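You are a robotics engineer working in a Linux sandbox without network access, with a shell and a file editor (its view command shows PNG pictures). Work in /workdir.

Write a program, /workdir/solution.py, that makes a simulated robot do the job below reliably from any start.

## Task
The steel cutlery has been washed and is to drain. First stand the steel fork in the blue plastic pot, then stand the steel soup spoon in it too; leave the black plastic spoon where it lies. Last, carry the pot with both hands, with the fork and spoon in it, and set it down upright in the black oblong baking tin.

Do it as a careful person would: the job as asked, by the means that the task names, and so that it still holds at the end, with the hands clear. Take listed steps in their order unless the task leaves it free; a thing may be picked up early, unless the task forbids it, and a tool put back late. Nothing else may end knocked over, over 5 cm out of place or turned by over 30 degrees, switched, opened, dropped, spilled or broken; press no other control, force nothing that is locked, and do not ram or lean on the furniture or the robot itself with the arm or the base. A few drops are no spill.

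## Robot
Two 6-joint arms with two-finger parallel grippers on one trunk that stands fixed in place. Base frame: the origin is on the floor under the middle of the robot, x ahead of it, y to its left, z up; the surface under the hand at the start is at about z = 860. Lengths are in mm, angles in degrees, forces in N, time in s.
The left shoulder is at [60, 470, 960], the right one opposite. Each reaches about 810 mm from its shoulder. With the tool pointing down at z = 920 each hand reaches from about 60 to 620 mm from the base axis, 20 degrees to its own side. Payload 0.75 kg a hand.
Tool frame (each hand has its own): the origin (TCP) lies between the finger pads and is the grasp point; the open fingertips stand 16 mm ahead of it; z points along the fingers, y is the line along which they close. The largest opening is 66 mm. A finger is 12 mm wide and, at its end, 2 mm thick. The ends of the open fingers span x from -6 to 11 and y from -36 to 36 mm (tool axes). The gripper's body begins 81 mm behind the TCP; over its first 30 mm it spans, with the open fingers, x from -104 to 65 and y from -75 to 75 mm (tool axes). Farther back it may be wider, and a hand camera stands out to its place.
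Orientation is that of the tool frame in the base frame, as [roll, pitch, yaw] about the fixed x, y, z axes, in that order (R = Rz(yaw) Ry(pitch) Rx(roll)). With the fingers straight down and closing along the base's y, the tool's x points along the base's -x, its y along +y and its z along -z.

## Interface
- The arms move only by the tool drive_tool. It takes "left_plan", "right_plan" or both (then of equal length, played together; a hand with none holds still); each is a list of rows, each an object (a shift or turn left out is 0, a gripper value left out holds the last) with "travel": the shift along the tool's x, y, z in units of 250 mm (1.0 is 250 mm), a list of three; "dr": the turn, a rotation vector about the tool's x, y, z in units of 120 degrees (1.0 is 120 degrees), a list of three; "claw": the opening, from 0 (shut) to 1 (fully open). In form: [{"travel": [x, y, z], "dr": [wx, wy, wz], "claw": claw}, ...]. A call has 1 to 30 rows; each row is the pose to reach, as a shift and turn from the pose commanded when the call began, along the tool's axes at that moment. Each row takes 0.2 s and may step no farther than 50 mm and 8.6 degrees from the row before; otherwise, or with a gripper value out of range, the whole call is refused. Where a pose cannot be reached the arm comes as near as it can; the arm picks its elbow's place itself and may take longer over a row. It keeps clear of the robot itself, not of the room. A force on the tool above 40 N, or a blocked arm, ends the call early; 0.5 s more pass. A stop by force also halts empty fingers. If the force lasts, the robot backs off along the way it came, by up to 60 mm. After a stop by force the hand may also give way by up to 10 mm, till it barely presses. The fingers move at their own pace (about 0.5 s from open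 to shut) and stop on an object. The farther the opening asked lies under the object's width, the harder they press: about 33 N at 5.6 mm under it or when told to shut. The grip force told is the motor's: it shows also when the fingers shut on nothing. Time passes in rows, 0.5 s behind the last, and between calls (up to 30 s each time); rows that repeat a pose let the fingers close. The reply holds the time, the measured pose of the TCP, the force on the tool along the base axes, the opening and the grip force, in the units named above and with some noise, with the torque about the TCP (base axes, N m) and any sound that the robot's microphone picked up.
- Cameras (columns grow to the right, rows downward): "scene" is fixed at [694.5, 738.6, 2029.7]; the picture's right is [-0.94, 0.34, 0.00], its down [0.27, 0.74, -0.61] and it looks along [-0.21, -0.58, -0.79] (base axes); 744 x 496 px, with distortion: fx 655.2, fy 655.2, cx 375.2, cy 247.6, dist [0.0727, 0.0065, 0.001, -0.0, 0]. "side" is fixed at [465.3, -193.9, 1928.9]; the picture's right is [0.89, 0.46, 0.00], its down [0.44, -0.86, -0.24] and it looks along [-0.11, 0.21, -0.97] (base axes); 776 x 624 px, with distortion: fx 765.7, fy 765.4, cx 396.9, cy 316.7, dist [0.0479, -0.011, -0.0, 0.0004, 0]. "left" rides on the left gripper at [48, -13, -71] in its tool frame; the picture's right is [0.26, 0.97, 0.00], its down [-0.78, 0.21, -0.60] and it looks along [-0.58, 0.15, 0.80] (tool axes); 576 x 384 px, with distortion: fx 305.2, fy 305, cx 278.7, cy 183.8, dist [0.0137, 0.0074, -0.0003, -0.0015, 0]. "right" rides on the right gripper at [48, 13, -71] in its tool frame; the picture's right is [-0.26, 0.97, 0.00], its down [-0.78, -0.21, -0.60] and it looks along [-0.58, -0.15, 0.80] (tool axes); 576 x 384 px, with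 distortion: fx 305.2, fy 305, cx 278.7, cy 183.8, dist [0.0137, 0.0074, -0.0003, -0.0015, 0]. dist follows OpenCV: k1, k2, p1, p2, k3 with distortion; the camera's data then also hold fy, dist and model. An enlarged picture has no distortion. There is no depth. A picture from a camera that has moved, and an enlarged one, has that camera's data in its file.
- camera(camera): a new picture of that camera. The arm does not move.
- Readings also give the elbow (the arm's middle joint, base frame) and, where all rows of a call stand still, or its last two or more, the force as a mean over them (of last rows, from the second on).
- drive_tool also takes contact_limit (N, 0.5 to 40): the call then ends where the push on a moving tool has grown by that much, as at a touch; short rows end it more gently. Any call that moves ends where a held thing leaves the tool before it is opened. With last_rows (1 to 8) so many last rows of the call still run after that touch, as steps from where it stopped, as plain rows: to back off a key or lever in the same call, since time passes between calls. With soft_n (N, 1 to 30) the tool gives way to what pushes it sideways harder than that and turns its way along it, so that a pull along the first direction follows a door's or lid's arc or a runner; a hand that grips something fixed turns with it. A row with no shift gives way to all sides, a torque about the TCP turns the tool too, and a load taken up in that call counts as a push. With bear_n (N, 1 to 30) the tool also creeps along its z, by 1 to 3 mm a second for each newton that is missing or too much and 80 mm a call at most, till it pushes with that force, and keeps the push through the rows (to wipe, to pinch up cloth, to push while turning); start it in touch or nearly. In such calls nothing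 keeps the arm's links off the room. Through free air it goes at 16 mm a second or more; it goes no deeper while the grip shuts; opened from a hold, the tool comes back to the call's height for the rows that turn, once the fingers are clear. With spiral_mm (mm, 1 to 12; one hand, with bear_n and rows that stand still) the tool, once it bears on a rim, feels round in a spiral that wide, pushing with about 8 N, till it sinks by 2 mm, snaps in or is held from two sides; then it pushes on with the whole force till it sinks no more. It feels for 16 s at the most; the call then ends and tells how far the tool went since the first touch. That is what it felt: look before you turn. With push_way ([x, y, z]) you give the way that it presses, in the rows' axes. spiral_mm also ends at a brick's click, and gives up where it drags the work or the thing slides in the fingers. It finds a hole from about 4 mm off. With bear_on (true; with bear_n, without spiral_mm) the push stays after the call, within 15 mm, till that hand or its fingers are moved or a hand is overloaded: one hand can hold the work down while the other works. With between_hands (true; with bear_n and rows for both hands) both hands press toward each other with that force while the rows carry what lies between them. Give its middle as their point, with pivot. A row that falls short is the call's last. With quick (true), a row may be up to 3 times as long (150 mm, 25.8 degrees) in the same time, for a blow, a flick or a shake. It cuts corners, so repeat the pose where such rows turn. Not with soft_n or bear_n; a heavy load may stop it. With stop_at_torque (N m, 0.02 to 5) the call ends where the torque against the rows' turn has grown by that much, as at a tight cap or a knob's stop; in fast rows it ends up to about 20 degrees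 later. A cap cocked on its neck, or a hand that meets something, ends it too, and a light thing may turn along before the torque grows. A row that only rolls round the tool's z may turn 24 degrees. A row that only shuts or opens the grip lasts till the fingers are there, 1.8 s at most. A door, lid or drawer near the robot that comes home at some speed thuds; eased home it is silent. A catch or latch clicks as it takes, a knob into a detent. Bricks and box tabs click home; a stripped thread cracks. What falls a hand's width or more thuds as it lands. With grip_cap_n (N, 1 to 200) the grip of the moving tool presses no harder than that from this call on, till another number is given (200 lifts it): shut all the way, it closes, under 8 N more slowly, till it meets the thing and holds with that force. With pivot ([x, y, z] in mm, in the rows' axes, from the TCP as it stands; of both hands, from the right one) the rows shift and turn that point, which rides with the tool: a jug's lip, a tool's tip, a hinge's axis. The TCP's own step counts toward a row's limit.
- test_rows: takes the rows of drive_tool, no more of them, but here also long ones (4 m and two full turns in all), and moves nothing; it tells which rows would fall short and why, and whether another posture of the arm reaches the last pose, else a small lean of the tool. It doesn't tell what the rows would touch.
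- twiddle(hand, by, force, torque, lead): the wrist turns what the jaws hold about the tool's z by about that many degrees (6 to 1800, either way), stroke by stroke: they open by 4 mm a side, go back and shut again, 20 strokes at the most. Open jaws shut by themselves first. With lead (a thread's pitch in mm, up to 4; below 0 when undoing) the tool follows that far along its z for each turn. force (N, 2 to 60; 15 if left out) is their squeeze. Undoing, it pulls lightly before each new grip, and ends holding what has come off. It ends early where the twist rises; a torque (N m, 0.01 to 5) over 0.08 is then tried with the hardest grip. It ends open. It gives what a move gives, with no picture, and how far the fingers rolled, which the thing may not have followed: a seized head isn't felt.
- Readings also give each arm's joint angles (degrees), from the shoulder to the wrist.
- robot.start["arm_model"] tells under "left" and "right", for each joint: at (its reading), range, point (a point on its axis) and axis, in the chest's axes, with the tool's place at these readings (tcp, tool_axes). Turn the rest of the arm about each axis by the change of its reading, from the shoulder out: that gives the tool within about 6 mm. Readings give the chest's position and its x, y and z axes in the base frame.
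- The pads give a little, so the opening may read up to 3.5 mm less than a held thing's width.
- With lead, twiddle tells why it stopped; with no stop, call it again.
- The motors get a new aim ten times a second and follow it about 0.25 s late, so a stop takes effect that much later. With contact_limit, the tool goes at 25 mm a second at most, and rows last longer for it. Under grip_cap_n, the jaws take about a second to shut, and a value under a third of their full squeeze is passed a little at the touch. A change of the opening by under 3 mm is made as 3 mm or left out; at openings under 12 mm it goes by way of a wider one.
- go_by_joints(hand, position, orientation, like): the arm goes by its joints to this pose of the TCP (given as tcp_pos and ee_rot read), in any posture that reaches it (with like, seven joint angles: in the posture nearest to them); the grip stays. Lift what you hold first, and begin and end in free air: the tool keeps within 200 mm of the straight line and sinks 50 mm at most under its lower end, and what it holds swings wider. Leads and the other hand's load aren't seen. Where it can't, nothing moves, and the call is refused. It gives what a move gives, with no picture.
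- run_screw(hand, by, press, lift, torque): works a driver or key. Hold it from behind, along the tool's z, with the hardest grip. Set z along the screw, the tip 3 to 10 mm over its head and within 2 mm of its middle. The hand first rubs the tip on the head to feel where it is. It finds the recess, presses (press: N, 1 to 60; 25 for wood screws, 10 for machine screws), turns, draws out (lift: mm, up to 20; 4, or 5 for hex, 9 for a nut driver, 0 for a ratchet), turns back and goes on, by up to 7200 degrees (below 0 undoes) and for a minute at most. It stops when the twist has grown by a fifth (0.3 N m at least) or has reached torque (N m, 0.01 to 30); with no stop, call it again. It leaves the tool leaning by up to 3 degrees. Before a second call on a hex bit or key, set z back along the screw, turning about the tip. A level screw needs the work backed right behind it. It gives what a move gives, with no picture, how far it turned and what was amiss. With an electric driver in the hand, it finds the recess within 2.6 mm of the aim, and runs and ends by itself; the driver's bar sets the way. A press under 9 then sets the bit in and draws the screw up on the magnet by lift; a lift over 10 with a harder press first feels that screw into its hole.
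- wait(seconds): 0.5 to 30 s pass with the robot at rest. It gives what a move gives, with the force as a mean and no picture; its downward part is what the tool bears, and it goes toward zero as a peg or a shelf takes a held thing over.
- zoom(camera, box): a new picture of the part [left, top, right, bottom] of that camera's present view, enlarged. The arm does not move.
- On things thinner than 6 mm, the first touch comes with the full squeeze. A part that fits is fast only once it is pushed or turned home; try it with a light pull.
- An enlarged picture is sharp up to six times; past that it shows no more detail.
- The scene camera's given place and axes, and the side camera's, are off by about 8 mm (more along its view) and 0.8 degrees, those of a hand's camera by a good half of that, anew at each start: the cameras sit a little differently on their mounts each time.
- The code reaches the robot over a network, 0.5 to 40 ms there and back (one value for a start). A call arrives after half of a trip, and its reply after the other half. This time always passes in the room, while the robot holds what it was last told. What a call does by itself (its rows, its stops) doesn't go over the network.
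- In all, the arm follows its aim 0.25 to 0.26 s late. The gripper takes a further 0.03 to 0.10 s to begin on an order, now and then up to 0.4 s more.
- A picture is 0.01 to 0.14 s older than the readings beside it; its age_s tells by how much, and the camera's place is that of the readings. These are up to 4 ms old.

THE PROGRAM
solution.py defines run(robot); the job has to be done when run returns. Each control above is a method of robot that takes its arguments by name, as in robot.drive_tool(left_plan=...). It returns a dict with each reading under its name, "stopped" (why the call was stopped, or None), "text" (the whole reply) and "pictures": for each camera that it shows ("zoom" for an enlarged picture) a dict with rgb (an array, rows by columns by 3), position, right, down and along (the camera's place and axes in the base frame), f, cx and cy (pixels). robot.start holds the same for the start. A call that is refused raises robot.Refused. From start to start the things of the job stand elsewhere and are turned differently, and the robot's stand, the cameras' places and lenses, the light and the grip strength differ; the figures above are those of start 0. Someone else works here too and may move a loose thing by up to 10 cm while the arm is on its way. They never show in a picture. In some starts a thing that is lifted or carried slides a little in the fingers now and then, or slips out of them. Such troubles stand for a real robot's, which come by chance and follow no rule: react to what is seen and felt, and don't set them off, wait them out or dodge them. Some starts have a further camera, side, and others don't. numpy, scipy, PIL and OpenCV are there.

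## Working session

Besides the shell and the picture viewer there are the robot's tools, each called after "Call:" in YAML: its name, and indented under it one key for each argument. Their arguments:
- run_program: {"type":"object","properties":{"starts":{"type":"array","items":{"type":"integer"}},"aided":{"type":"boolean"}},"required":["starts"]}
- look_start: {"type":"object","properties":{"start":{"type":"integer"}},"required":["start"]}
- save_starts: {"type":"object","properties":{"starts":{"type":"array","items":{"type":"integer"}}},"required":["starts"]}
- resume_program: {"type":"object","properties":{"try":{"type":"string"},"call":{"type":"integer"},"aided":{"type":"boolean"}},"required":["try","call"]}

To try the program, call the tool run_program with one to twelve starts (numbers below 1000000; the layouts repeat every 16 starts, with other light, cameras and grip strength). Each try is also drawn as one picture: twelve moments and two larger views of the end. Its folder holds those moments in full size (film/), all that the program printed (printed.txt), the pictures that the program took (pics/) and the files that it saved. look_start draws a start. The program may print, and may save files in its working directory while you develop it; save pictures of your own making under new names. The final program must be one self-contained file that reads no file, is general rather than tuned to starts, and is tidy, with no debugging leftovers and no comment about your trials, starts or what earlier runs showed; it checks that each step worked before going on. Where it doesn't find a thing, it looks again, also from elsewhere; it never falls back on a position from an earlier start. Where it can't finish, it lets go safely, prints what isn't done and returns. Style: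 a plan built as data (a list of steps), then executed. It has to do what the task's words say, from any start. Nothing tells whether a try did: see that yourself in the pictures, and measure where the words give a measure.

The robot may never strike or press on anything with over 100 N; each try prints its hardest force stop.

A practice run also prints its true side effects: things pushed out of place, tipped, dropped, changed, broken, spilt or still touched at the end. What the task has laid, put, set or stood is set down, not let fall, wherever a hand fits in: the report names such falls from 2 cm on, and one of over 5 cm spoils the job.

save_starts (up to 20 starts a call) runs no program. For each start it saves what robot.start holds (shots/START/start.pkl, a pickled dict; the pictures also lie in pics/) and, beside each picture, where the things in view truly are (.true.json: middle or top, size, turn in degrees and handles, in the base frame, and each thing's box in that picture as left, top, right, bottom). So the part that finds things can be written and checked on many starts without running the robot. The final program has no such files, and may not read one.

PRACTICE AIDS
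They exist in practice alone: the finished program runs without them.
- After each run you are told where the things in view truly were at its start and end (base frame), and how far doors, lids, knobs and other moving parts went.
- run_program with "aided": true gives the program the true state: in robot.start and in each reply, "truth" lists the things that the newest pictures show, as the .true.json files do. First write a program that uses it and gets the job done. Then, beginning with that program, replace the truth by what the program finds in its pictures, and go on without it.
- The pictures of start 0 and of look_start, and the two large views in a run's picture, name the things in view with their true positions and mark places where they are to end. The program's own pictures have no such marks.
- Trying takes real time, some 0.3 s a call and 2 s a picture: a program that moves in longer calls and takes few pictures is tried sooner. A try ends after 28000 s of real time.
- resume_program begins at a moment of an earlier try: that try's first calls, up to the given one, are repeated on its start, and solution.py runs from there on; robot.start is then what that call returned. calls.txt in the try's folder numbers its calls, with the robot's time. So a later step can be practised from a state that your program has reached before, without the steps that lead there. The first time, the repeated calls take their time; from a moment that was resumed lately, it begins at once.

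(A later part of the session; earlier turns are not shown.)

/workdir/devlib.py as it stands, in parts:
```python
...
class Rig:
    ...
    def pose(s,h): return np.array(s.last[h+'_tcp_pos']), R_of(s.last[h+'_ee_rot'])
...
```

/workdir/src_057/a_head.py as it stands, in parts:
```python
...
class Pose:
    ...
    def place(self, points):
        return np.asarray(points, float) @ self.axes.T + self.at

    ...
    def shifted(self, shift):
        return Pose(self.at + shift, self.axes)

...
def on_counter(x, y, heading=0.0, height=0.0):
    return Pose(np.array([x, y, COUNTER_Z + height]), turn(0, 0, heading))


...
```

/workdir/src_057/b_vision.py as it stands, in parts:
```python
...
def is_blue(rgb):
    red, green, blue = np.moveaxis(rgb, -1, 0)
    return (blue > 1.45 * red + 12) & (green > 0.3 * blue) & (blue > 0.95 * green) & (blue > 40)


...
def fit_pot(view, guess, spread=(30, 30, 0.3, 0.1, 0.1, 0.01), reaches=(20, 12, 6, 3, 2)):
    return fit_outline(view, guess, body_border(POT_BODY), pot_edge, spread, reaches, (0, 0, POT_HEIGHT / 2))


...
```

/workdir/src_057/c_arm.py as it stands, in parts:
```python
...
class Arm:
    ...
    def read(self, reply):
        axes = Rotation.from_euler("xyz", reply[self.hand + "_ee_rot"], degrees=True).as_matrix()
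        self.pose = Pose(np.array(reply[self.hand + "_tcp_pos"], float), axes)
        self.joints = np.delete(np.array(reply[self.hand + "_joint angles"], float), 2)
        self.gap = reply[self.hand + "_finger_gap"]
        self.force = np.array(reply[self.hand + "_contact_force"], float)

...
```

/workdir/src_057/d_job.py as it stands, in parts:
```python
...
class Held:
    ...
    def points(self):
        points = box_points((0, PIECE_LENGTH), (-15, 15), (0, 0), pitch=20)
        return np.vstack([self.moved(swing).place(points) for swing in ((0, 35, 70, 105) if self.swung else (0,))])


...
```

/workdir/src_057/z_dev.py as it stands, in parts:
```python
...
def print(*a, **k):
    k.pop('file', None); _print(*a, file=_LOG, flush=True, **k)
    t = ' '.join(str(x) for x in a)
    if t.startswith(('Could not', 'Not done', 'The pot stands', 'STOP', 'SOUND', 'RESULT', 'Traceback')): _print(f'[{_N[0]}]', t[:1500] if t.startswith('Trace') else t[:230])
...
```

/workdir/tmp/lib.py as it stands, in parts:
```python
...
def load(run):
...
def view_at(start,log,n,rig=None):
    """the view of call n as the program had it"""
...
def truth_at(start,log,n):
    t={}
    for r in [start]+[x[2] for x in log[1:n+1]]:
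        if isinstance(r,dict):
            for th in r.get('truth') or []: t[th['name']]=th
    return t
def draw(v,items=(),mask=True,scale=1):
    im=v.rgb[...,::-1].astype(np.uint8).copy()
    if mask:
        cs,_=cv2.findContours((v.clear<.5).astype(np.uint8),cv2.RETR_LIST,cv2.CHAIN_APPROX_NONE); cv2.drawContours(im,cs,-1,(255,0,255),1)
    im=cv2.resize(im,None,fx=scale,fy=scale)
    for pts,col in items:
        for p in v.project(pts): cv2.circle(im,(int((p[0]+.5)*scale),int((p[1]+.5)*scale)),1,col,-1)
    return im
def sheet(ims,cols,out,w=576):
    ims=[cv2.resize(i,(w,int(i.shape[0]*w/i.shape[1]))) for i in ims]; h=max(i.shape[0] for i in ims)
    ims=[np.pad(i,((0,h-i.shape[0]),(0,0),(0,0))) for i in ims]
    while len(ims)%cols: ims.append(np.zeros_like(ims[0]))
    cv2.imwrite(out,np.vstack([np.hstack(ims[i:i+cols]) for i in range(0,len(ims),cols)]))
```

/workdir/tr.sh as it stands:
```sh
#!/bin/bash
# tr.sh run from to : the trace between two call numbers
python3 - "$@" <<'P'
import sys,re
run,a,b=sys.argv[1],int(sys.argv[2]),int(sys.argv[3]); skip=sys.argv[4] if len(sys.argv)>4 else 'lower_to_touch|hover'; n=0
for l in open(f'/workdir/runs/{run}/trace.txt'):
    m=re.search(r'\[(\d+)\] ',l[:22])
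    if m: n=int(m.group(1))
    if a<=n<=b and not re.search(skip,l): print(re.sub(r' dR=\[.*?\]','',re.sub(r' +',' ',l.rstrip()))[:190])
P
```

```bash
cd /workdir && ./tr.sh 061_start300012 145 356 | grep -v "travel<\|park" | cut -c1-175 | head -230
```

```text
[150] t=218.5 move<settle<take_pot l n=10 p=[344.5 289.4 950.3] d=[0.6 1.3 1.7] F=[1.6, -2.2, 7.7] gap=65.8 g=0.1
[150] t=218.5 move<settle<take_pot r n=10 p=[364.8 59.7 948.6] d=[ 1. -0.5 0.1] F=[0.9, 1.9, 5.5] gap=65.9 g=0.0
[151] t=219.6 move<settle<take_pot l n=3 p=[344.4 288.7 946.8] d=[ 1.2 2. -0.2] F=[2.4, 1.0, 6.8] gap=65.8 g=0.0
[151] t=219.6 move<settle<take_pot r n=3 p=[363. 60.8 948. ] d=[ 0.2 0.1 -0.3] F=[3.1, 2.0, 3.6] gap=65.9 g=0.2
[152] t=220.8 move<settle<take_pot l n=3 p=[343.2 287.1 947.5] d=[ 0.5 1. -1.3] F=[10.3, 2.5, -10.2] gap=65.8 g=0.1
[152] t=220.8 move<settle<take_pot r n=3 p=[364.1 59.7 947.2] d=[ 0.5 -0.4 -1.6] F=[1.2, 4.0, -2.2] gap=65.9 g=0.0
 [153] best_of pot_near 0.70/0.62 0.57/0.43 0.70/0.62 0.56/0.44 0.79/0.57 [] -> <[391. 149.6 869.4] h-0 t2.9>
 [154] best_of pot_near 0.70/0.96 0.69/0.74 0.70/0.96 0.67/0.64 0.70/0.96 [] -> <[396.8 179.2 873.2] h-0 t3.7>
[157] t=223.9 move<settle<take_pot l n=7 p=[367.3 224.8 958.1] d=[-1. 1.4 0.2] F=[-10.1, 5.6, 3.5] gap=65.8 g=0.4
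[157] t=223.9 move<settle<take_pot r n=7 p=[381.7 96.6 962.4] d=[ 0.4 -0.5 0.8] F=[-9.5, -14.5, 3.1] gap=65.9 g=0.0
 TRUTH [158] fork ([407.0, 172.0, 944.0], 174.0, 60) [860.0, 1029.0]
 TRUTH [158] cutlery pot ([382.0, 176.0, 918.0], -123.0, 0) [860.0, 975.0]
 TRUTH [158] soup spoon ([399.0, 173.0, 943.0], 178.0, 59) [860.0, 1027.0]
 [158] best_of pot_near 0.41/0.57 0.39/0.25 0.41/0.54 0.36/0.28 0.54/0.45 [] -> None
Could not take the pot in both hands: the pot is not before the left hand.
== take the pot in both hands
 TRUTH [167] fork ([408.0, 173.0, 944.0], 177.0, 60) [860.0, 1029.0]
 TRUTH [167] cutlery pot ([384.0, 174.0, 918.0], -122.0, 0) [860.0, 975.0]
 TRUTH [167] soup spoon ([400.0, 174.0, 943.0], -179.0, 59) [860.0, 1027.0]
 [168] best_of find_pot 1.00/0.93 [] -> <[387. 181.2 859.8] h0 t0.0>
 [168] find_pot [] -> <[387. 181.2 859.8] h0 t0.0>
 [168] survey [] -> {pot: <[387. 181.2 859.8] h0 t0.0>, tin: <[629.9 217.7 860. ] h98 t0.0>}
 [168] choose_headings [] -> {left: -60, right: 90}
[175] t=277.4 move<settle<take_pot l n=10 p=[330.3 283.5 949.3] d=[ 2.5 -0.3 0.9] F=[1.9, 0.2, 8.2] gap=65.8 g=0.1
[175] t=277.4 move<settle<take_pot r n=10 p=[388.2 62. 949.7] d=[ 1.2 -0.9 1.2] F=[2.0, 2.9, 5.2] gap=65.9 g=0.0
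[176] t=278.5 move<settle<take_pot l n=3 p=[326.1 283.9 947.3] d=[ 0.7 -0.2 -0.2] F=[8.2, -2.3, -4.4] gap=65.8 g=0.1
[176] t=278.5 move<settle<take_pot r n=3 p=[386.8 63.1 947.9] d=[ 0.9 -0.6 0.6] F=[3.6, 1.3, 4.9] gap=65.9 g=0.0
[177] t=279.7 move<settle<take_pot l n=3 p=[326.5 284. 948. ] d=[-0.6 0.1 -0.5] F=[0.3, 0.3, -14.1] gap=65.8 g=0.1
[177] t=279.7 move<settle<take_pot r n=3 p=[386.7 62.9 946.8] d=[ 0.6 -0.6 -1.1] F=[7.4, 8.3, -2.1] gap=65.9 g=0.1
 [178] best_of pot_near 0.64/0.47 0.58/0.48 0.81/0.54 0.57/0.49 0.80/0.57 [] -> None
Could not take the pot in both hands: the pot is not before the left hand.
== take the pot in both hands
 [188] best_of find_pot 1.00/1.00 [] -> <[386.9 174.2 859.9] h0 t0.1>
 [188] find_pot [] -> <[386.9 174.2 859.9] h0 t0.1>
 [188] survey [] -> {pot: <[386.9 174.2 859.9] h0 t0.1>, tin: <[633.2 203.9 860. ] h98 t0.0>}
 [188] choose_headings [] -> {left: -70, right: 80}
[195] t=332.9 move<settle<take_pot l n=10 p=[348.1 285.7 948.6] d=[ 1.6 0.3 -0. ] F=[1.5, -0.5, 7.1] gap=65.8 g=0.0
[195] t=332.9 move<settle<take_pot r n=10 p=[367.3 56.7 949.2] d=[ 0.8 -0.8 0.7] F=[2.6, 3.3, 6.2] gap=65.9 g=0.0
 [196] best_of pot_near 0.69/0.61 0.57/0.37 0.69/0.61 0.54/0.38 0.79/0.52 [] -> <[392.7 146.2 869.4] h-0 t3.4>
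 [197] best_of pot_near 0.69/0.97 0.68/0.80 0.69/0.97 0.66/0.66 0.69/0.96 [] -> <[399.5 176.6 872.7] h-0 t3.7>
[200] t=336.1 move<settle<take_pot l n=7 p=[369.5 223.9 958.3] d=[-0.1 1. 0.4] F=[-10.0, 4.9, 4.9] gap=65.8 g=0.2
[200] t=336.1 move<settle<take_pot r n=7 p=[384.2 93.8 960.9] d=[ 0.3 -0.7 -0.2] F=[-9.0, -15.2, 1.8] gap=65.9 g=0.0
 TRUTH [201] soup spoon ([400.0, 173.0, 943.0], -178.0, 59) [860.0, 1027.0]
 [201] best_of pot_near 0.41/0.55 0.39/0.56 0.41/0.57 0.36/0.00 0.54/0.40 [] -> None
Could not take the pot in both hands: the pot is not before the left hand.
== take the pot in both hands
 TRUTH [210] fork ([409.0, 175.0, 944.0], -180.0, 60) [860.0, 1029.0]
 TRUTH [210] cutlery pot ([385.0, 173.0, 918.0], -121.0, 0) [860.0, 975.0]
 TRUTH [210] soup spoon ([401.0, 175.0, 943.0], -175.0, 59) [860.0, 1027.0]
 [211] best_of find_pot 1.00/0.91 [] -> <[388. 179.9 859.8] h0 t0.0>
 [211] find_pot [] -> <[388. 179.9 859.8] h0 t0.0>
 [211] survey [] -> {pot: <[388. 179.9 859.8] h0 t0.0>, tin: <[629.9 217.6 860. ] h98 t0.0>}
 [211] choose_headings [] -> {left: -60, right: 90}
[218] t=389.7 move<settle<take_pot l n=10 p=[329.5 283.8 947.9] d=[ 0.7 1.3 -0.5] F=[1.7, -0.1, 8.7] gap=65.8 g=0.2
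[218] t=389.7 move<settle<take_pot r n=10 p=[388.8 61.3 949.1] d=[ 0.8 -0.3 0.6] F=[2.2, 3.0, 4.1] gap=65.9 g=0.0
 [219] best_of pot_near 0.65/0.44 0.56/0.47 0.79/0.57 0.56/0.42 0.78/0.56 [] -> None
Could not take the pot in both hands: the pot is not before the left hand.
== take the pot in both hands
 [229] best_of find_pot 1.00/0.99 [] -> <[388.4 173.1 859.9] h0 t0.1>
 [229] find_pot [] -> <[388.4 173.1 859.9] h0 t0.1>
 [229] survey [] -> {pot: <[388.4 173.1 859.9] h0 t0.1>, tin: <[633.3 203.9 860. ] h98 t0.0>}
 [229] choose_headings [] -> {left: -70, right: 70}
[237] t=446.2 move<settle<take_pot l n=10 p=[349.7 285.4 949.3] d=[1.7 1.1 0.6] F=[2.7, 0.5, 7.6] gap=65.8 g=0.0
[237] t=446.2 move<settle<take_pot r n=10 p=[348.3 62.2 948.2] d=[ 0.3 0.4 -0.3] F=[0.6, 2.2, 5.6] gap=65.9 g=0.1
[238] t=447.4 move<settle<take_pot l n=3 p=[347.1 283.4 949.4] d=[0.9 0.3 1.4] F=[5.6, 1.3, 1.7] gap=65.8 g=0.0
[238] t=447.4 move<settle<take_pot r n=3 p=[349.3 60.9 946.9] d=[ 1.7 -0.4 -1.8] F=[7.3, 10.7, -7.5] gap=65.9 g=0.1
[239] t=448.5 move<settle<take_pot l n=3 p=[347.2 283.8 947.4] d=[ 0.1 -0.2 0.1] F=[-8.3, -2.1, 5.9] gap=65.8 g=0.2
[239] t=448.5 move<settle<take_pot r n=3 p=[346.9 61.7 949.2] d=[ 0.6 -0.5 -1.1] F=[7.5, 7.4, -8.6] gap=65.9 g=0.0
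 [240] best_of pot_near 0.70/0.60 0.57/0.41 0.70/0.62 0.55/0.41 0.83/0.65 [] -> <[405.4 106.9 885.7] h-0 t4.9>
 [241] best_of pot_near 0.69/0.95 0.68/0.93 0.69/0.95 0.66/0.63 0.69/0.95 [] -> <[403.3 173.4 871.1] h-0 t3.4>
[244] t=452.1 move<settle<take_pot l n=9 p=[382. 191.6 973.2] d=[ 3.3 4. -0.8] F=[-9.1, 10.6, 2.3] gap=65.9 g=0.2
[244] t=452.1 move<settle<take_pot r n=9 p=[375.8 93.3 959.1] d=[ 2.2 -2.5 -0.5] F=[-10.6, -18.0, 2.6] gap=65.9 g=0.1
[245] t=453.2 move<settle<take_pot l n=3 p=[382.6 191.1 973.3] d=[ 7.1 7.5 -1.5] F=[11.8, 4.0, -7.4] gap=65.9 g=0.8
[245] t=453.2 move<settle<take_pot r n=3 p=[377.4 93.5 959.2] d=[ 6. -4.7 -0.9] F=[-6.7, -19.5, 3.0] gap=65.9 g=0.0
[246] t=454.4 move<settle<take_pot l n=3 p=[382.2 189.7 975.1] d=[10.6 9.6 -0.4] F=[13.8, 8.0, -7.8] gap=65.9 g=0.5
[246] t=454.4 move<settle<take_pot r n=3 p=[378.5 93.4 958.8] d=[10.8 -7.1 -1.7] F=[-1.3, -12.9, -1.9] gap=65.9 g=0.0
 TRUTH [247] fork ([426.0, 151.0, 946.0], -178.0, 60) [861.0, 1030.0]
 TRUTH [247] cutlery pot ([401.0, 148.0, 919.0], -116.0, 2) [859.0, 979.0]
 TRUTH [247] soup spoon ([418.0, 150.0, 945.0], -173.0, 59) [861.0, 1028.0]
 [247] best_of pot_near 0.45/0.47 0.45/0.46 0.48/0.48 0.33/0.66 0.70/0.11 [] -> <[399.7 146.5 862.1] h-0 t4.5>
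 [248] best_of pot_near 0.51/0.93 0.51/0.93 0.51/0.90 0.51/0.91 0.58/0.66 [] -> <[417.4 150.1 872. ] h-0 t4.9>
[249] t=457.2 move<settle<take_pot l n=6 p=[379. 195.3 950.3] d=[ 0.2 0.2 -0.2] F=[1.3, -2.8, 6.9] gap=65.8 g=0.0
[249] t=457.2 move<settle<take_pot r n=6 p=[393.2 88.5 960.7] d=[-0.9 -0.7 0.3] F=[-10.6, -12.1, 4.4] gap=65.9 g=0.0
 TRUTH [250] fork ([429.0, 151.0, 944.0], -169.0, 60) [860.0, 1029.0]
 TRUTH [250] cutlery pot ([405.0, 145.0, 918.0], -111.0, 0) [860.0, 975.0]
 TRUTH [250] soup spoon ([421.0, 150.0, 943.0], -164.0, 59) [860.0, 1027.0]
 [250] best_of pot_in_cradle 0.44/0.70 0.44/0.72 0.44/0.30 [] -> <[406.7 138.2 862.4] h-70 t2.7>
 [251] best_of pot_in_cradle 0.41/0.88 0.41/0.88 0.41/0.88 [] -> <[421.2 146.9 871. ] h70 t3.9>
[252] t=460.3 move<take_pot l n=5 p=[383.2 189.3 950.6] d=[1.7 1.7 0.1] F=[-10.0, 7.1, 4.6] gap=65.8 g=0.4
[252] t=460.3 move<take_pot r n=5 p=[397.6 95.2 959.3] d=[ 0.8 -1.5 -1.1] F=[-10.0, -16.5, 2.2] gap=65.9 g=0.1
[253] t=461.7 move<press_in_place<take_pot l n=4 p=[382.8 188.2 950.5] d=[ 0.9 -0.6 0. ] F=[-6.6, 10.3, 5.0] gap=65.9 g=0.1
[253] t=461.7 move<press_in_place<take_pot r n=4 p=[396.3 96.4 959.1] d=[-0.1 1. -1.3] F=[-1.3, -11.5, 3.9] gap=65.9 g=0.0
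[254] t=463.0 move<press_in_place<take_pot l n=4 p=[383.2 188.1 950.5] d=[ 0.9 -0.1 0. ] F=[-7.3, 11.0, 4.4] gap=65.9 g=0.8
[254] t=463.0 move<press_in_place<take_pot r n=4 p=[396.2 96.5 959.2] d=[ 0.2 0.4 -1.2] F=[-5.4, -17.2, 2.6] gap=65.9 g=0.1
[255] t=464.4 move<press_in_place<take_pot l n=4 p=[383.6 188.2 950.8] d=[1. 0.2 0.3] F=[-8.2, 12.4, 2.6] gap=65.9 g=0.9
[255] t=464.4 move<press_in_place<take_pot r n=4 p=[396.3 96.6 959.2] d=[ 0.6 0.3 -1.2] F=[-4.8, -17.6, 3.3] gap=65.9 g=0.0
== lift the pot
[256] t=465.3 move<take_up_friction<lift_pot l n=2 p=[383.5 188. 951. ] d=[ 0.9 0. -2. ] F=[1.2, 8.7, -12.0] gap=65.9 g=0.7
[256] t=465.3 move<take_up_friction<lift_pot r n=2 p=[396.2 96.5 959.4] d=[ 0.5 0.2 -3.5] F=[6.1, -0.6, -9.8] gap=65.9 g=0.1
[257] t=466.3 move<take_up_friction<lift_pot l n=2 p=[383.1 188. 952.3] d=[ 0.5 0. -3.2] F=[1.2, 8.3, -14.0] gap=65.9 g=1.1
[257] t=466.3 move<take_up_friction<lift_pot r n=2 p=[395.3 96.7 963.3] d=[-0.4 0.4 -2.1] F=[5.6, 0.0, -9.2] gap=65.9 g=0.6
[258] t=467.4 move<shift_pot<move_pot l n=3 p=[382.5 187.6 959.5] d=[-0.1 -0.4 -3. ] F=[-0.4, 8.5, -13.1] gap=65.9 g=0.8
[258] t=467.4 move<shift_pot<move_pot r n=3 p=[394.7 96.2 964.5] d=[-1. -0.1 -7.9] F=[1.5, -8.8, -11.4] gap=65.9 g=0.1
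 TRUTH [259] fork ([426.0, 147.0, 952.0], 177.0, 61) [866.0, 1037.0]
 TRUTH [259] cutlery pot ([402.0, 146.0, 924.0], -120.0, 3) [864.0, 984.0]
 TRUTH [259] soup spoon ([418.0, 147.0, 950.0], -177.0, 60) [866.0, 1035.0]
 [259] best_of pot_in_cradle 0.41/0.53 0.39/0.54 [] -> None
 TRUTH [260] cutlery pot ([402.0, 146.0, 925.0], -120.0, 3) [864.0, 985.0]
 TRUTH [260] soup spoon ([418.0, 147.0, 951.0], -177.0, 60) [866.0, 1036.0]
 [260] best_of pot_in_cradle 0.39/0.83 0.39/0.84 [] -> <[417.3 150. 878.3] h70 t6.4>
 [260] steady meant=[388.4 173.1 867. ] h0 force -0.0 slid 0.0 trims [array([ 2.7, 0.2, -0.7]), array([2.1, 0.3, 0.7])]
[261] t=469.6 move<shift_pot<move_pot l n=4 p=[385.3 187.4 968.2] d=[ 0. -0.7 -2.7] F=[-0.1, 9.3, -13.1] gap=65.9 g=0.9
[261] t=469.6 move<shift_pot<move_pot r n=4 p=[396.4 96.3 973.1] d=[-1.5 -0.3 -9. ] F=[-1.1, -9.3, -11.0] gap=65.9 g=0.1
 TRUTH [262] fork ([428.0, 147.0, 960.0], 177.0, 63) [874.0, 1047.0]
 TRUTH [262] cutlery pot ([405.0, 146.0, 932.0], -120.0, 4) [871.0, 994.0]
 TRUTH [262] soup spoon ([420.0, 147.0, 959.0], -178.0, 62) [873.0, 1045.0]
 [262] best_of pot_in_cradle 0.43/0.55 0.41/0.58 [] -> <[410. 140.6 878.3] h-70 t6.5>
 TRUTH [263] fork ([428.0, 147.0, 961.0], 176.0, 63) [874.0, 1047.0]
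 TRUTH [263] cutlery pot ([405.0, 146.0, 933.0], -120.0, 4) [871.0, 994.0]
 [263] best_of pot_in_cradle 0.39/0.82 0.39/0.85 [] -> <[421.1 149.4 886. ] h70 t6.4>
 [263] steady meant=[388.4 173.1 876.1] h0 force -1.1 slid 0.0 trims [array([ 1.5, 0.1, -0. ]), array([0.6, 0.3, 1.1])]
[264] t=471.6 move<shift_pot<move_pot l n=4 p=[386.9 188.1 979.8] d=[ 0.1 -0.1 -2.9] F=[0.1, 9.2, -12.4] gap=65.9 g=0.9
[264] t=471.6 move<shift_pot<move_pot r n=4 p=[397.5 97.1 985. ] d=[ -1. 0.1 -10. ] F=[1.0, -7.6, -10.9] gap=65.9 g=0.1
 TRUTH [265] fork ([430.0, 148.0, 972.0], 177.0, 63) [885.0, 1059.0]
 TRUTH [265] cutlery pot ([406.0, 147.0, 944.0], -120.0, 4) [883.0, 1006.0]
 TRUTH [265] soup spoon ([422.0, 148.0, 971.0], -177.0, 62) [885.0, 1057.0]
 [265] best_of pot_in_cradle 0.42/0.59 0.43/0.58 [] -> <[413.5 141. 891.4] h-70 t8.1>
 TRUTH [266] fork ([430.0, 148.0, 973.0], 177.0, 63) [886.0, 1060.0]
 TRUTH [266] cutlery pot ([407.0, 147.0, 945.0], -120.0, 4) [884.0, 1006.0]
 TRUTH [266] soup spoon ([422.0, 148.0, 972.0], -177.0, 62) [886.0, 1058.0]
 [266] best_of pot_in_cradle 0.39/0.90 0.39/0.83 [] -> <[421.9 150.9 898.1] h70 t7.1>
 [266] steady meant=[388.4 173.1 887.9] h0 force -0.4 slid 0.0 trims [array([ 0.7, 0.6, -0.7]), array([-0. , 0.8, 1.1])]
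[267] t=473.9 move<shift_pot<move_pot l n=5 p=[388.2 188.7 994.9] d=[ 0.7 -0.1 -2.5] F=[0.6, 7.7, -11.4] gap=65.9 g=0.5
[267] t=473.9 move<shift_pot<move_pot r n=5 p=[ 398. 97.6 1001.4] d=[ -0.5 -0.1 -10.1] F=[0.4, -9.0, -12.5] gap=65.9 g=0.5
 TRUTH [268] fork ([431.0, 148.0, 988.0], 179.0, 63) [901.0, 1075.0]
 TRUTH [268] cutlery pot ([408.0, 147.0, 960.0], -120.0, 3) [899.0, 1021.0]
 TRUTH [268] soup spoon ([423.0, 148.0, 987.0], -175.0, 62) [901.0, 1072.0]
 [268] best_of pot_in_cradle 0.42/0.55 0.42/0.58 [] -> <[413.2 139. 906.1] h-70 t6.6>
 [269] best_of pot_in_cradle 0.40/0.86 0.39/0.89 [] -> <[422.9 149.1 913.5] h70 t6.0>
 [269] steady meant=[388.4 173.1 903.3] h0 force -0.5 slid 0.0 trims [array([ 0.4, -0.3, 0.1]), array([-0.4, -0.3, 0.4])]
[270] t=476.0 move<shift_pot<move_pot l n=4 p=[ 388.2 188.7 1006.2] d=[ 0.4 0.1 -3. ] F=[0.9, 8.5, -10.8] gap=65.9 g=0.5
[270] t=476.0 move<shift_pot<move_pot r n=4 p=[ 397.9 97.9 1013.8] d=[-0.2 0.4 -9.8] F=[1.3, -7.2, -10.4] gap=65.9 g=0.2
 TRUTH [271] fork ([431.0, 148.0, 1000.0], -180.0, 63) [913.0, 1086.0]
 TRUTH [271] cutlery pot ([408.0, 146.0, 972.0], -120.0, 3) [911.0, 1033.0]
 TRUTH [271] soup spoon ([423.0, 148.0, 999.0], -174.0, 62) [913.0, 1084.0]
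 [271] best_of pot_in_cradle 0.46/0.59 0.46/0.56 [] -> <[414.4 138.5 919. ] h-70 t7.7>
 [272] best_of pot_in_cradle 0.38/0.93 0.39/0.94 [] -> <[421.3 148.6 924.9] h70 t5.2>
 [272] steady meant=[388.4 173.1 915. ] h0 force -0.1 slid 0.0 trims [array([ 0.2, 0.6, -0.4]), array([-0.1, 0.8, 0.5])]
== set the pot down in the tin
[273] t=478.3 move<shift_pot<move_pot l n=5 p=[ 413.4 182.3 1006.1] d=[-1.5 -0.2 -2.7] F=[-12.1, 10.1, 0.2] gap=65.9 g=0.9
[273] t=478.3 move<shift_pot<move_pot r n=5 p=[ 419. 91.8 1023. ] d=[-2.9 0.5 -1.2] F=[-9.2, -22.5, 2.3] gap=65.9 g=0.5
 TRUTH [274] fork ([454.0, 140.0, 1004.0], -168.0, 62) [918.0, 1091.0]
 TRUTH [274] cutlery pot ([431.0, 135.0, 977.0], -123.0, 7) [911.0, 1042.0]
 TRUTH [274] soup spoon ([446.0, 140.0, 1003.0], -164.0, 61) [917.0, 1089.0]
 [274] best_of pot_in_cradle 0.48/0.56 0.46/0.50 [] -> <[435.7 121.7 923.4] h-72 t9.1>
 TRUTH [275] cutlery pot ([431.0, 135.0, 977.0], -123.0, 8) [911.0, 1043.0]
 TRUTH [275] soup spoon ([446.0, 140.0, 1003.0], -163.0, 61) [917.0, 1089.0]
 [275] best_of pot_in_cradle 0.36/0.81 0.36/0.81 0.36/0.79 [] -> <[445.3 131.7 929.5] h68 t4.8>
 [275] steady meant=[413.7 165.9 915. ] h-2 force 4.3 slid 0.0 trims [array([ 1.8, 0.3, -0.8]), array([ 1. , 0.7, -3.5])]
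[276] t=481.0 move<shift_pot<move_pot l n=6 p=[ 443.4 176.3 1004.5] d=[-0.3 0.3 -3.6] F=[-12.4, 11.2, -0.2] gap=65.9 g=0.3
[276] t=481.0 move<shift_pot<move_pot r n=6 p=[ 445.9 85.7 1020.7] d=[-0.9 0.6 0. ] F=[-11.6, -23.4, 3.2] gap=65.9 g=0.2
 TRUTH [277] fork ([483.0, 132.0, 1002.0], -172.0, 62) [916.0, 1088.0]
 TRUTH [277] cutlery pot ([459.0, 129.0, 975.0], -124.0, 6) [911.0, 1040.0]
 TRUTH [277] soup spoon ([475.0, 133.0, 1001.0], -167.0, 61) [915.0, 1087.0]
 [277] best_of pot_in_cradle 0.47/0.51 0.46/0.54 [] -> None
 TRUTH [278] fork ([483.0, 133.0, 1003.0], -173.0, 62) [917.0, 1088.0]
 TRUTH [278] cutlery pot ([459.0, 130.0, 975.0], -124.0, 6) [911.0, 1039.0]
 TRUTH [278] soup spoon ([475.0, 134.0, 1001.0], -168.0, 61) [915.0, 1087.0]
 [278] best_of pot_in_cradle 0.38/0.82 0.38/0.84 0.38/0.84 [] -> <[472.9 128. 927.7] h66 t4.1>
 [278] steady meant=[439. 158.6 915. ] h-4 force 1.7 slid 0.0 trims [array([ 0.8, -0.3, -0. ]), array([ 0.4, -0.1, -1.6])]
[279] t=483.7 move<shift_pot<move_pot l n=6 p=[ 470.4 169. 1004.2] d=[-1. 0.1 -3.8] F=[-12.7, 11.7, -0.5] gap=65.9 g=1.2
[279] t=483.7 move<shift_pot<move_pot r n=6 p=[ 469.7 78.4 1018.6] d=[-1.5 0.3 -0.4] F=[-11.9, -23.1, 2.2] gap=65.9 g=0.4
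 TRUTH [280] fork ([508.0, 124.0, 1001.0], -176.0, 62) [916.0, 1087.0]
 TRUTH [280] cutlery pot ([484.0, 122.0, 974.0], -126.0, 5) [911.0, 1037.0]
 TRUTH [280] soup spoon ([500.0, 126.0, 1000.0], -171.0, 61) [915.0, 1086.0]
 [280] best_of pot_in_cradle 0.47/0.53 0.47/0.53 [] -> None
 TRUTH [281] fork ([509.0, 124.0, 1001.0], -176.0, 62) [916.0, 1087.0]
 TRUTH [281] cutlery pot ([485.0, 123.0, 974.0], -126.0, 5) [911.0, 1037.0]
 TRUTH [281] soup spoon ([501.0, 126.0, 1000.0], -171.0, 61) [915.0, 1086.0]
 [281] best_of pot_in_cradle 0.38/0.87 0.38/0.85 0.39/0.81 [] -> <[498.2 120.1 926.4] h64 t3.9>
 [281] steady meant=[464.3 151.4 915. ] h-6 force 0.4 slid 0.0 trims [array([ 0.6, -0. , 0.6]), array([ 0.3, 0.1, -1. ])]
[282] t=486.4 move<shift_pot<move_pot l n=6 p=[ 498.8 161.7 1004.7] d=[-0.1 -0.3 -4. ] F=[-14.1, 11.7, -0.4] gap=65.9 g=0.5
[282] t=486.4 move<shift_pot<move_pot r n=6 p=[ 495. 71. 1015.] d=[-0.4 -0.4 -3. ] F=[-12.4, -22.7, 3.8] gap=65.9 g=0.3
 TRUTH [283] fork ([535.0, 116.0, 1000.0], 176.0, 61) [915.0, 1085.0]
 TRUTH [283] cutlery pot ([510.0, 117.0, 973.0], -128.0, 2) [913.0, 1032.0]
 TRUTH [283] soup spoon ([527.0, 118.0, 999.0], -178.0, 60) [914.0, 1083.0]
 [283] best_of pot_in_cradle 0.46/0.53 0.46/0.62 [] -> <[516.1 105.6 920.1] h-78 t7.5>
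 TRUTH [284] cutlery pot ([511.0, 117.0, 973.0], -128.0, 2) [913.0, 1032.0]
 [284] best_of pot_in_cradle 0.38/0.87 0.38/0.87 [] -> <[522.9 117. 925.1] h62 t3.4>
 [284] steady meant=[489.7 144.2 915. ] h-8 force 0.6 slid 0.0 trims [array([-0.6, 0.6, -0.2]), array([-0.8, 0.5, -0.4])]
[285] t=488.8 move<shift_pot<move_pot l n=5 p=[ 524.6 156.1 1006. ] d=[-0.7 0.5 -2.4] F=[-13.7, 12.1, -0.6] gap=65.9 g=1.0
[285] t=488.8 move<shift_pot<move_pot r n=5 p=[ 518.1 65.6 1015.5] d=[-0.5 0.5 -2.2] F=[-13.5, -22.7, 3.4] gap=65.9 g=0.5
 TRUTH [286] fork ([559.0, 110.0, 1001.0], 174.0, 61) [916.0, 1086.0]
 TRUTH [286] cutlery pot ([535.0, 111.0, 974.0], -130.0, 2) [914.0, 1033.0]
 TRUTH [286] soup spoon ([552.0, 112.0, 1000.0], 180.0, 60) [915.0, 1084.0]
 [286] best_of pot_in_cradle 0.46/0.59 0.46/0.62 [] -> <[540.5 99.9 920.5] h-79 t7.4>
 TRUTH [287] fork ([560.0, 109.0, 1001.0], 174.0, 61) [916.0, 1086.0]
 TRUTH [287] soup spoon ([552.0, 111.0, 1000.0], 180.0, 60) [915.0, 1084.0]
 [287] best_of pot_in_cradle 0.41/0.74 0.39/0.84 [] -> <[547.9 109.9 926. ] h61 t3.1>
 [287] steady meant=[515. 137. 915.] h-9 force 1.3 slid 0.0 trims [array([-0.2, -0.3, -0.5]), array([-0.1, -0.3, -0.8])]
[288] t=491.2 move<shift_pot<move_pot l n=5 p=[ 552. 149. 1005.6] d=[-0. 0.7 -2.4] F=[-15.5, 12.9, -0.4] gap=65.9 g=1.0
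[288] t=491.2 move<shift_pot<move_pot r n=5 p=[ 541.9 59. 1014.9] d=[-0.6 0.9 -2. ] F=[-14.3, -21.3, 5.9] gap=65.9 g=0.8
 TRUTH [289] fork ([585.0, 101.0, 1001.0], 172.0, 61) [915.0, 1086.0]
 TRUTH [289] cutlery pot ([561.0, 103.0, 973.0], -132.0, 2) [914.0, 1033.0]
 TRUTH [289] soup spoon ([577.0, 104.0, 1000.0], 178.0, 60) [915.0, 1084.0]
 [289] best_of pot_in_cradle 0.46/0.59 0.46/0.56 [] -> <[565.2 92. 919.8] h-81 t7.1>
 TRUTH [290] cutlery pot ([561.0, 103.0, 974.0], -132.0, 2) [914.0, 1033.0]
 [290] best_of pot_in_cradle 0.39/0.79 0.39/0.78 [] -> <[573.4 100.9 925.2] h59 t3.0>
 [290] steady meant=[540.3 129.7 915. ] h-11 force 0.6 slid 0.0 trims [array([-0.1, -0.5, 0.1]), array([-0.4, -0.4, -0.7])]
[291] t=493.6 move<shift_pot<move_pot l n=5 p=[ 578.8 140.6 1004.5] d=[-0.1 -0.1 -3.6] F=[-17.4, 12.8, -0.8] gap=65.9 g=1.2
[291] t=493.6 move<shift_pot<move_pot r n=5 p=[ 565.3 51.1 1012.8] d=[-0.8 0.1 -3.3] F=[-14.2, -19.6, 4.5] gap=65.9 g=0.1
 TRUTH [292] fork ([610.0, 92.0, 999.0], 170.0, 61) [914.0, 1085.0]
 TRUTH [292] cutlery pot ([586.0, 95.0, 972.0], -134.0, 2) [913.0, 1031.0]
 TRUTH [292] soup spoon ([602.0, 95.0, 998.0], 176.0, 60) [913.0, 1083.0]
 [292] best_of pot_in_cradle 0.46/0.59 0.46/0.57 [] -> <[591. 82.9 918.8] h-83 t7.8>
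 TRUTH [293] fork ([610.0, 92.0, 999.0], 170.0, 62) [914.0, 1085.0]
 TRUTH [293] soup spoon ([602.0, 94.0, 998.0], 176.0, 60) [913.0, 1083.0]
 [293] best_of pot_in_cradle 0.40/0.77 0.39/0.78 [] -> <[597.4 90.9 923. ] h57 t2.8>
 [293] steady meant=[565.6 122.5 915. ] h-13 force -1.1 slid 0.0 trims [array([0.3, 0. , 1.1]), array([-0.2, 0.1, -0.1])]
[294] t=496.3 move<shift_pot<move_pot l n=6 p=[ 605.1 133.2 1005.9] d=[-1. -0.4 -3.4] F=[-21.2, 14.5, -0.6] gap=65.9 g=0.9
[294] t=496.3 move<shift_pot<move_pot r n=6 p=[ 588.4 44.4 1013.8] d=[-1.5 -0.1 -2.3] F=[-13.9, -19.7, 6.6] gap=65.9 g=0.3
 TRUTH [295] fork ([634.0, 84.0, 1001.0], 167.0, 61) [915.0, 1086.0]
 TRUTH [295] cutlery pot ([610.0, 88.0, 973.0], -136.0, 2) [915.0, 1032.0]
 TRUTH [295] soup spoon ([627.0, 86.0, 999.0], 173.0, 60) [915.0, 1084.0]
 [295] best_of pot_in_cradle 0.47/0.53 0.45/0.57 [] -> <[615.3 75.5 920.2] h-85 t7.6>
 TRUTH [296] cutlery pot ([611.0, 88.0, 974.0], -136.0, 2) [915.0, 1032.0]
 TRUTH [296] soup spoon ([627.0, 86.0, 1000.0], 173.0, 60) [915.0, 1084.0]
 [296] best_of pot_in_cradle 0.41/0.78 0.41/0.78 [] -> <[621.9 83.7 923.7] h55 t2.7>
 [296] steady meant=[590.9 115.3 915. ] h-15 force 0.0 slid 0.0 trims [array([0.7, 0.3, 0.4]), array([ 0.4, 0.5, -0.4])]
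 TRUTH [297] fork ([635.0, 84.0, 1001.0], 167.0, 61) [916.0, 1086.0]
```

View /workdir/runs/061_start300012/film.png

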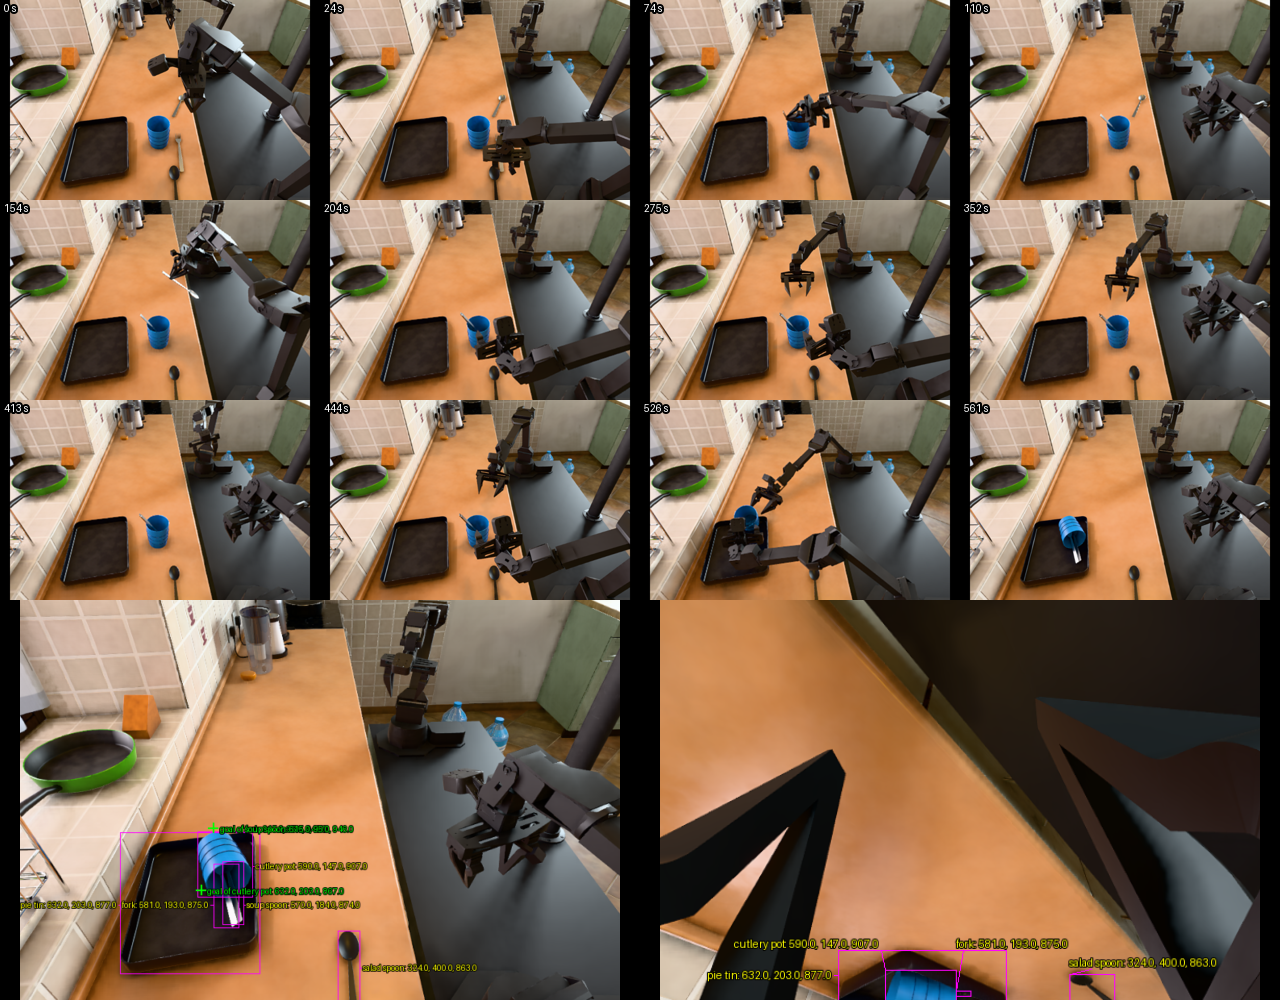

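```bash
cd /workdir && cat > tmp/v61.py <<'E'
exec(open('/workdir/tmp/lib.py').read())
start,log=load('061_start300012'); ims=[]
for n in (153,154,158,240,250,251):
    v,rig=view_at(start,log,n); t=truth_at(start,log,n)['cutlery pot']['centre']
    g=on_counter(t[0],t[1])
    f=max((fit_pot(v,g.shifted(np.array([x,y,z])),(12,12,10,3,3,.01),(9,5,3,2,1.5)) for x in (0,12) for y in (-8,0,8) for z in (0,10)),key=lambda f:f.support)
    print(n,log[n][1],t,f.pose.at,f.pose.tilt,f.seen,f.support)
    its=[(f.pose.place(f.points[f.edges>0]),(0,255,0)),(f.pose.place(f.points[f.edges==0]),(0,0,255))]
    ims.append(draw(v,its)); m=v.rgb[...,::-1].astype(np.uint8).copy(); m[is_blue(v.rgb)]=(255,255,255); ims.append(m)
sheet(ims,4,'tmp/a.png',480)
E
python3 tmp/v61.py
```

```text
153 {'camera': 'left'} [381.0, 177.0, 918.0] [384.7 164.8 863.4] 5.613879565440193 0.5625 0.6444444444444445
154 {'camera': 'right'} [381.0, 177.0, 918.0] [396.7 179.1 873.2] 3.6383579471855967 0.7 0.9642857142857143
158 {'camera': 'left'} [382.0, 176.0, 918.0] [379.8 169.9 861.6] 1.0318751822996226 0.4125 0.5757575757575758
240 {'camera': 'left'} [385.0, 173.0, 918.0] [388.4 161.8 862.9] 5.862137420767519 0.55 0.6704545454545454
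250 {'camera': 'left'} [405.0, 145.0, 918.0] [405.6 137.6 862.1] 2.845158206713102 0.44375 0.7605633802816901
251 {'camera': 'right'} [405.0, 145.0, 918.0] [420.3 146.6 870.7] 3.3905899326470395 0.40625 0.8923076923076924
```

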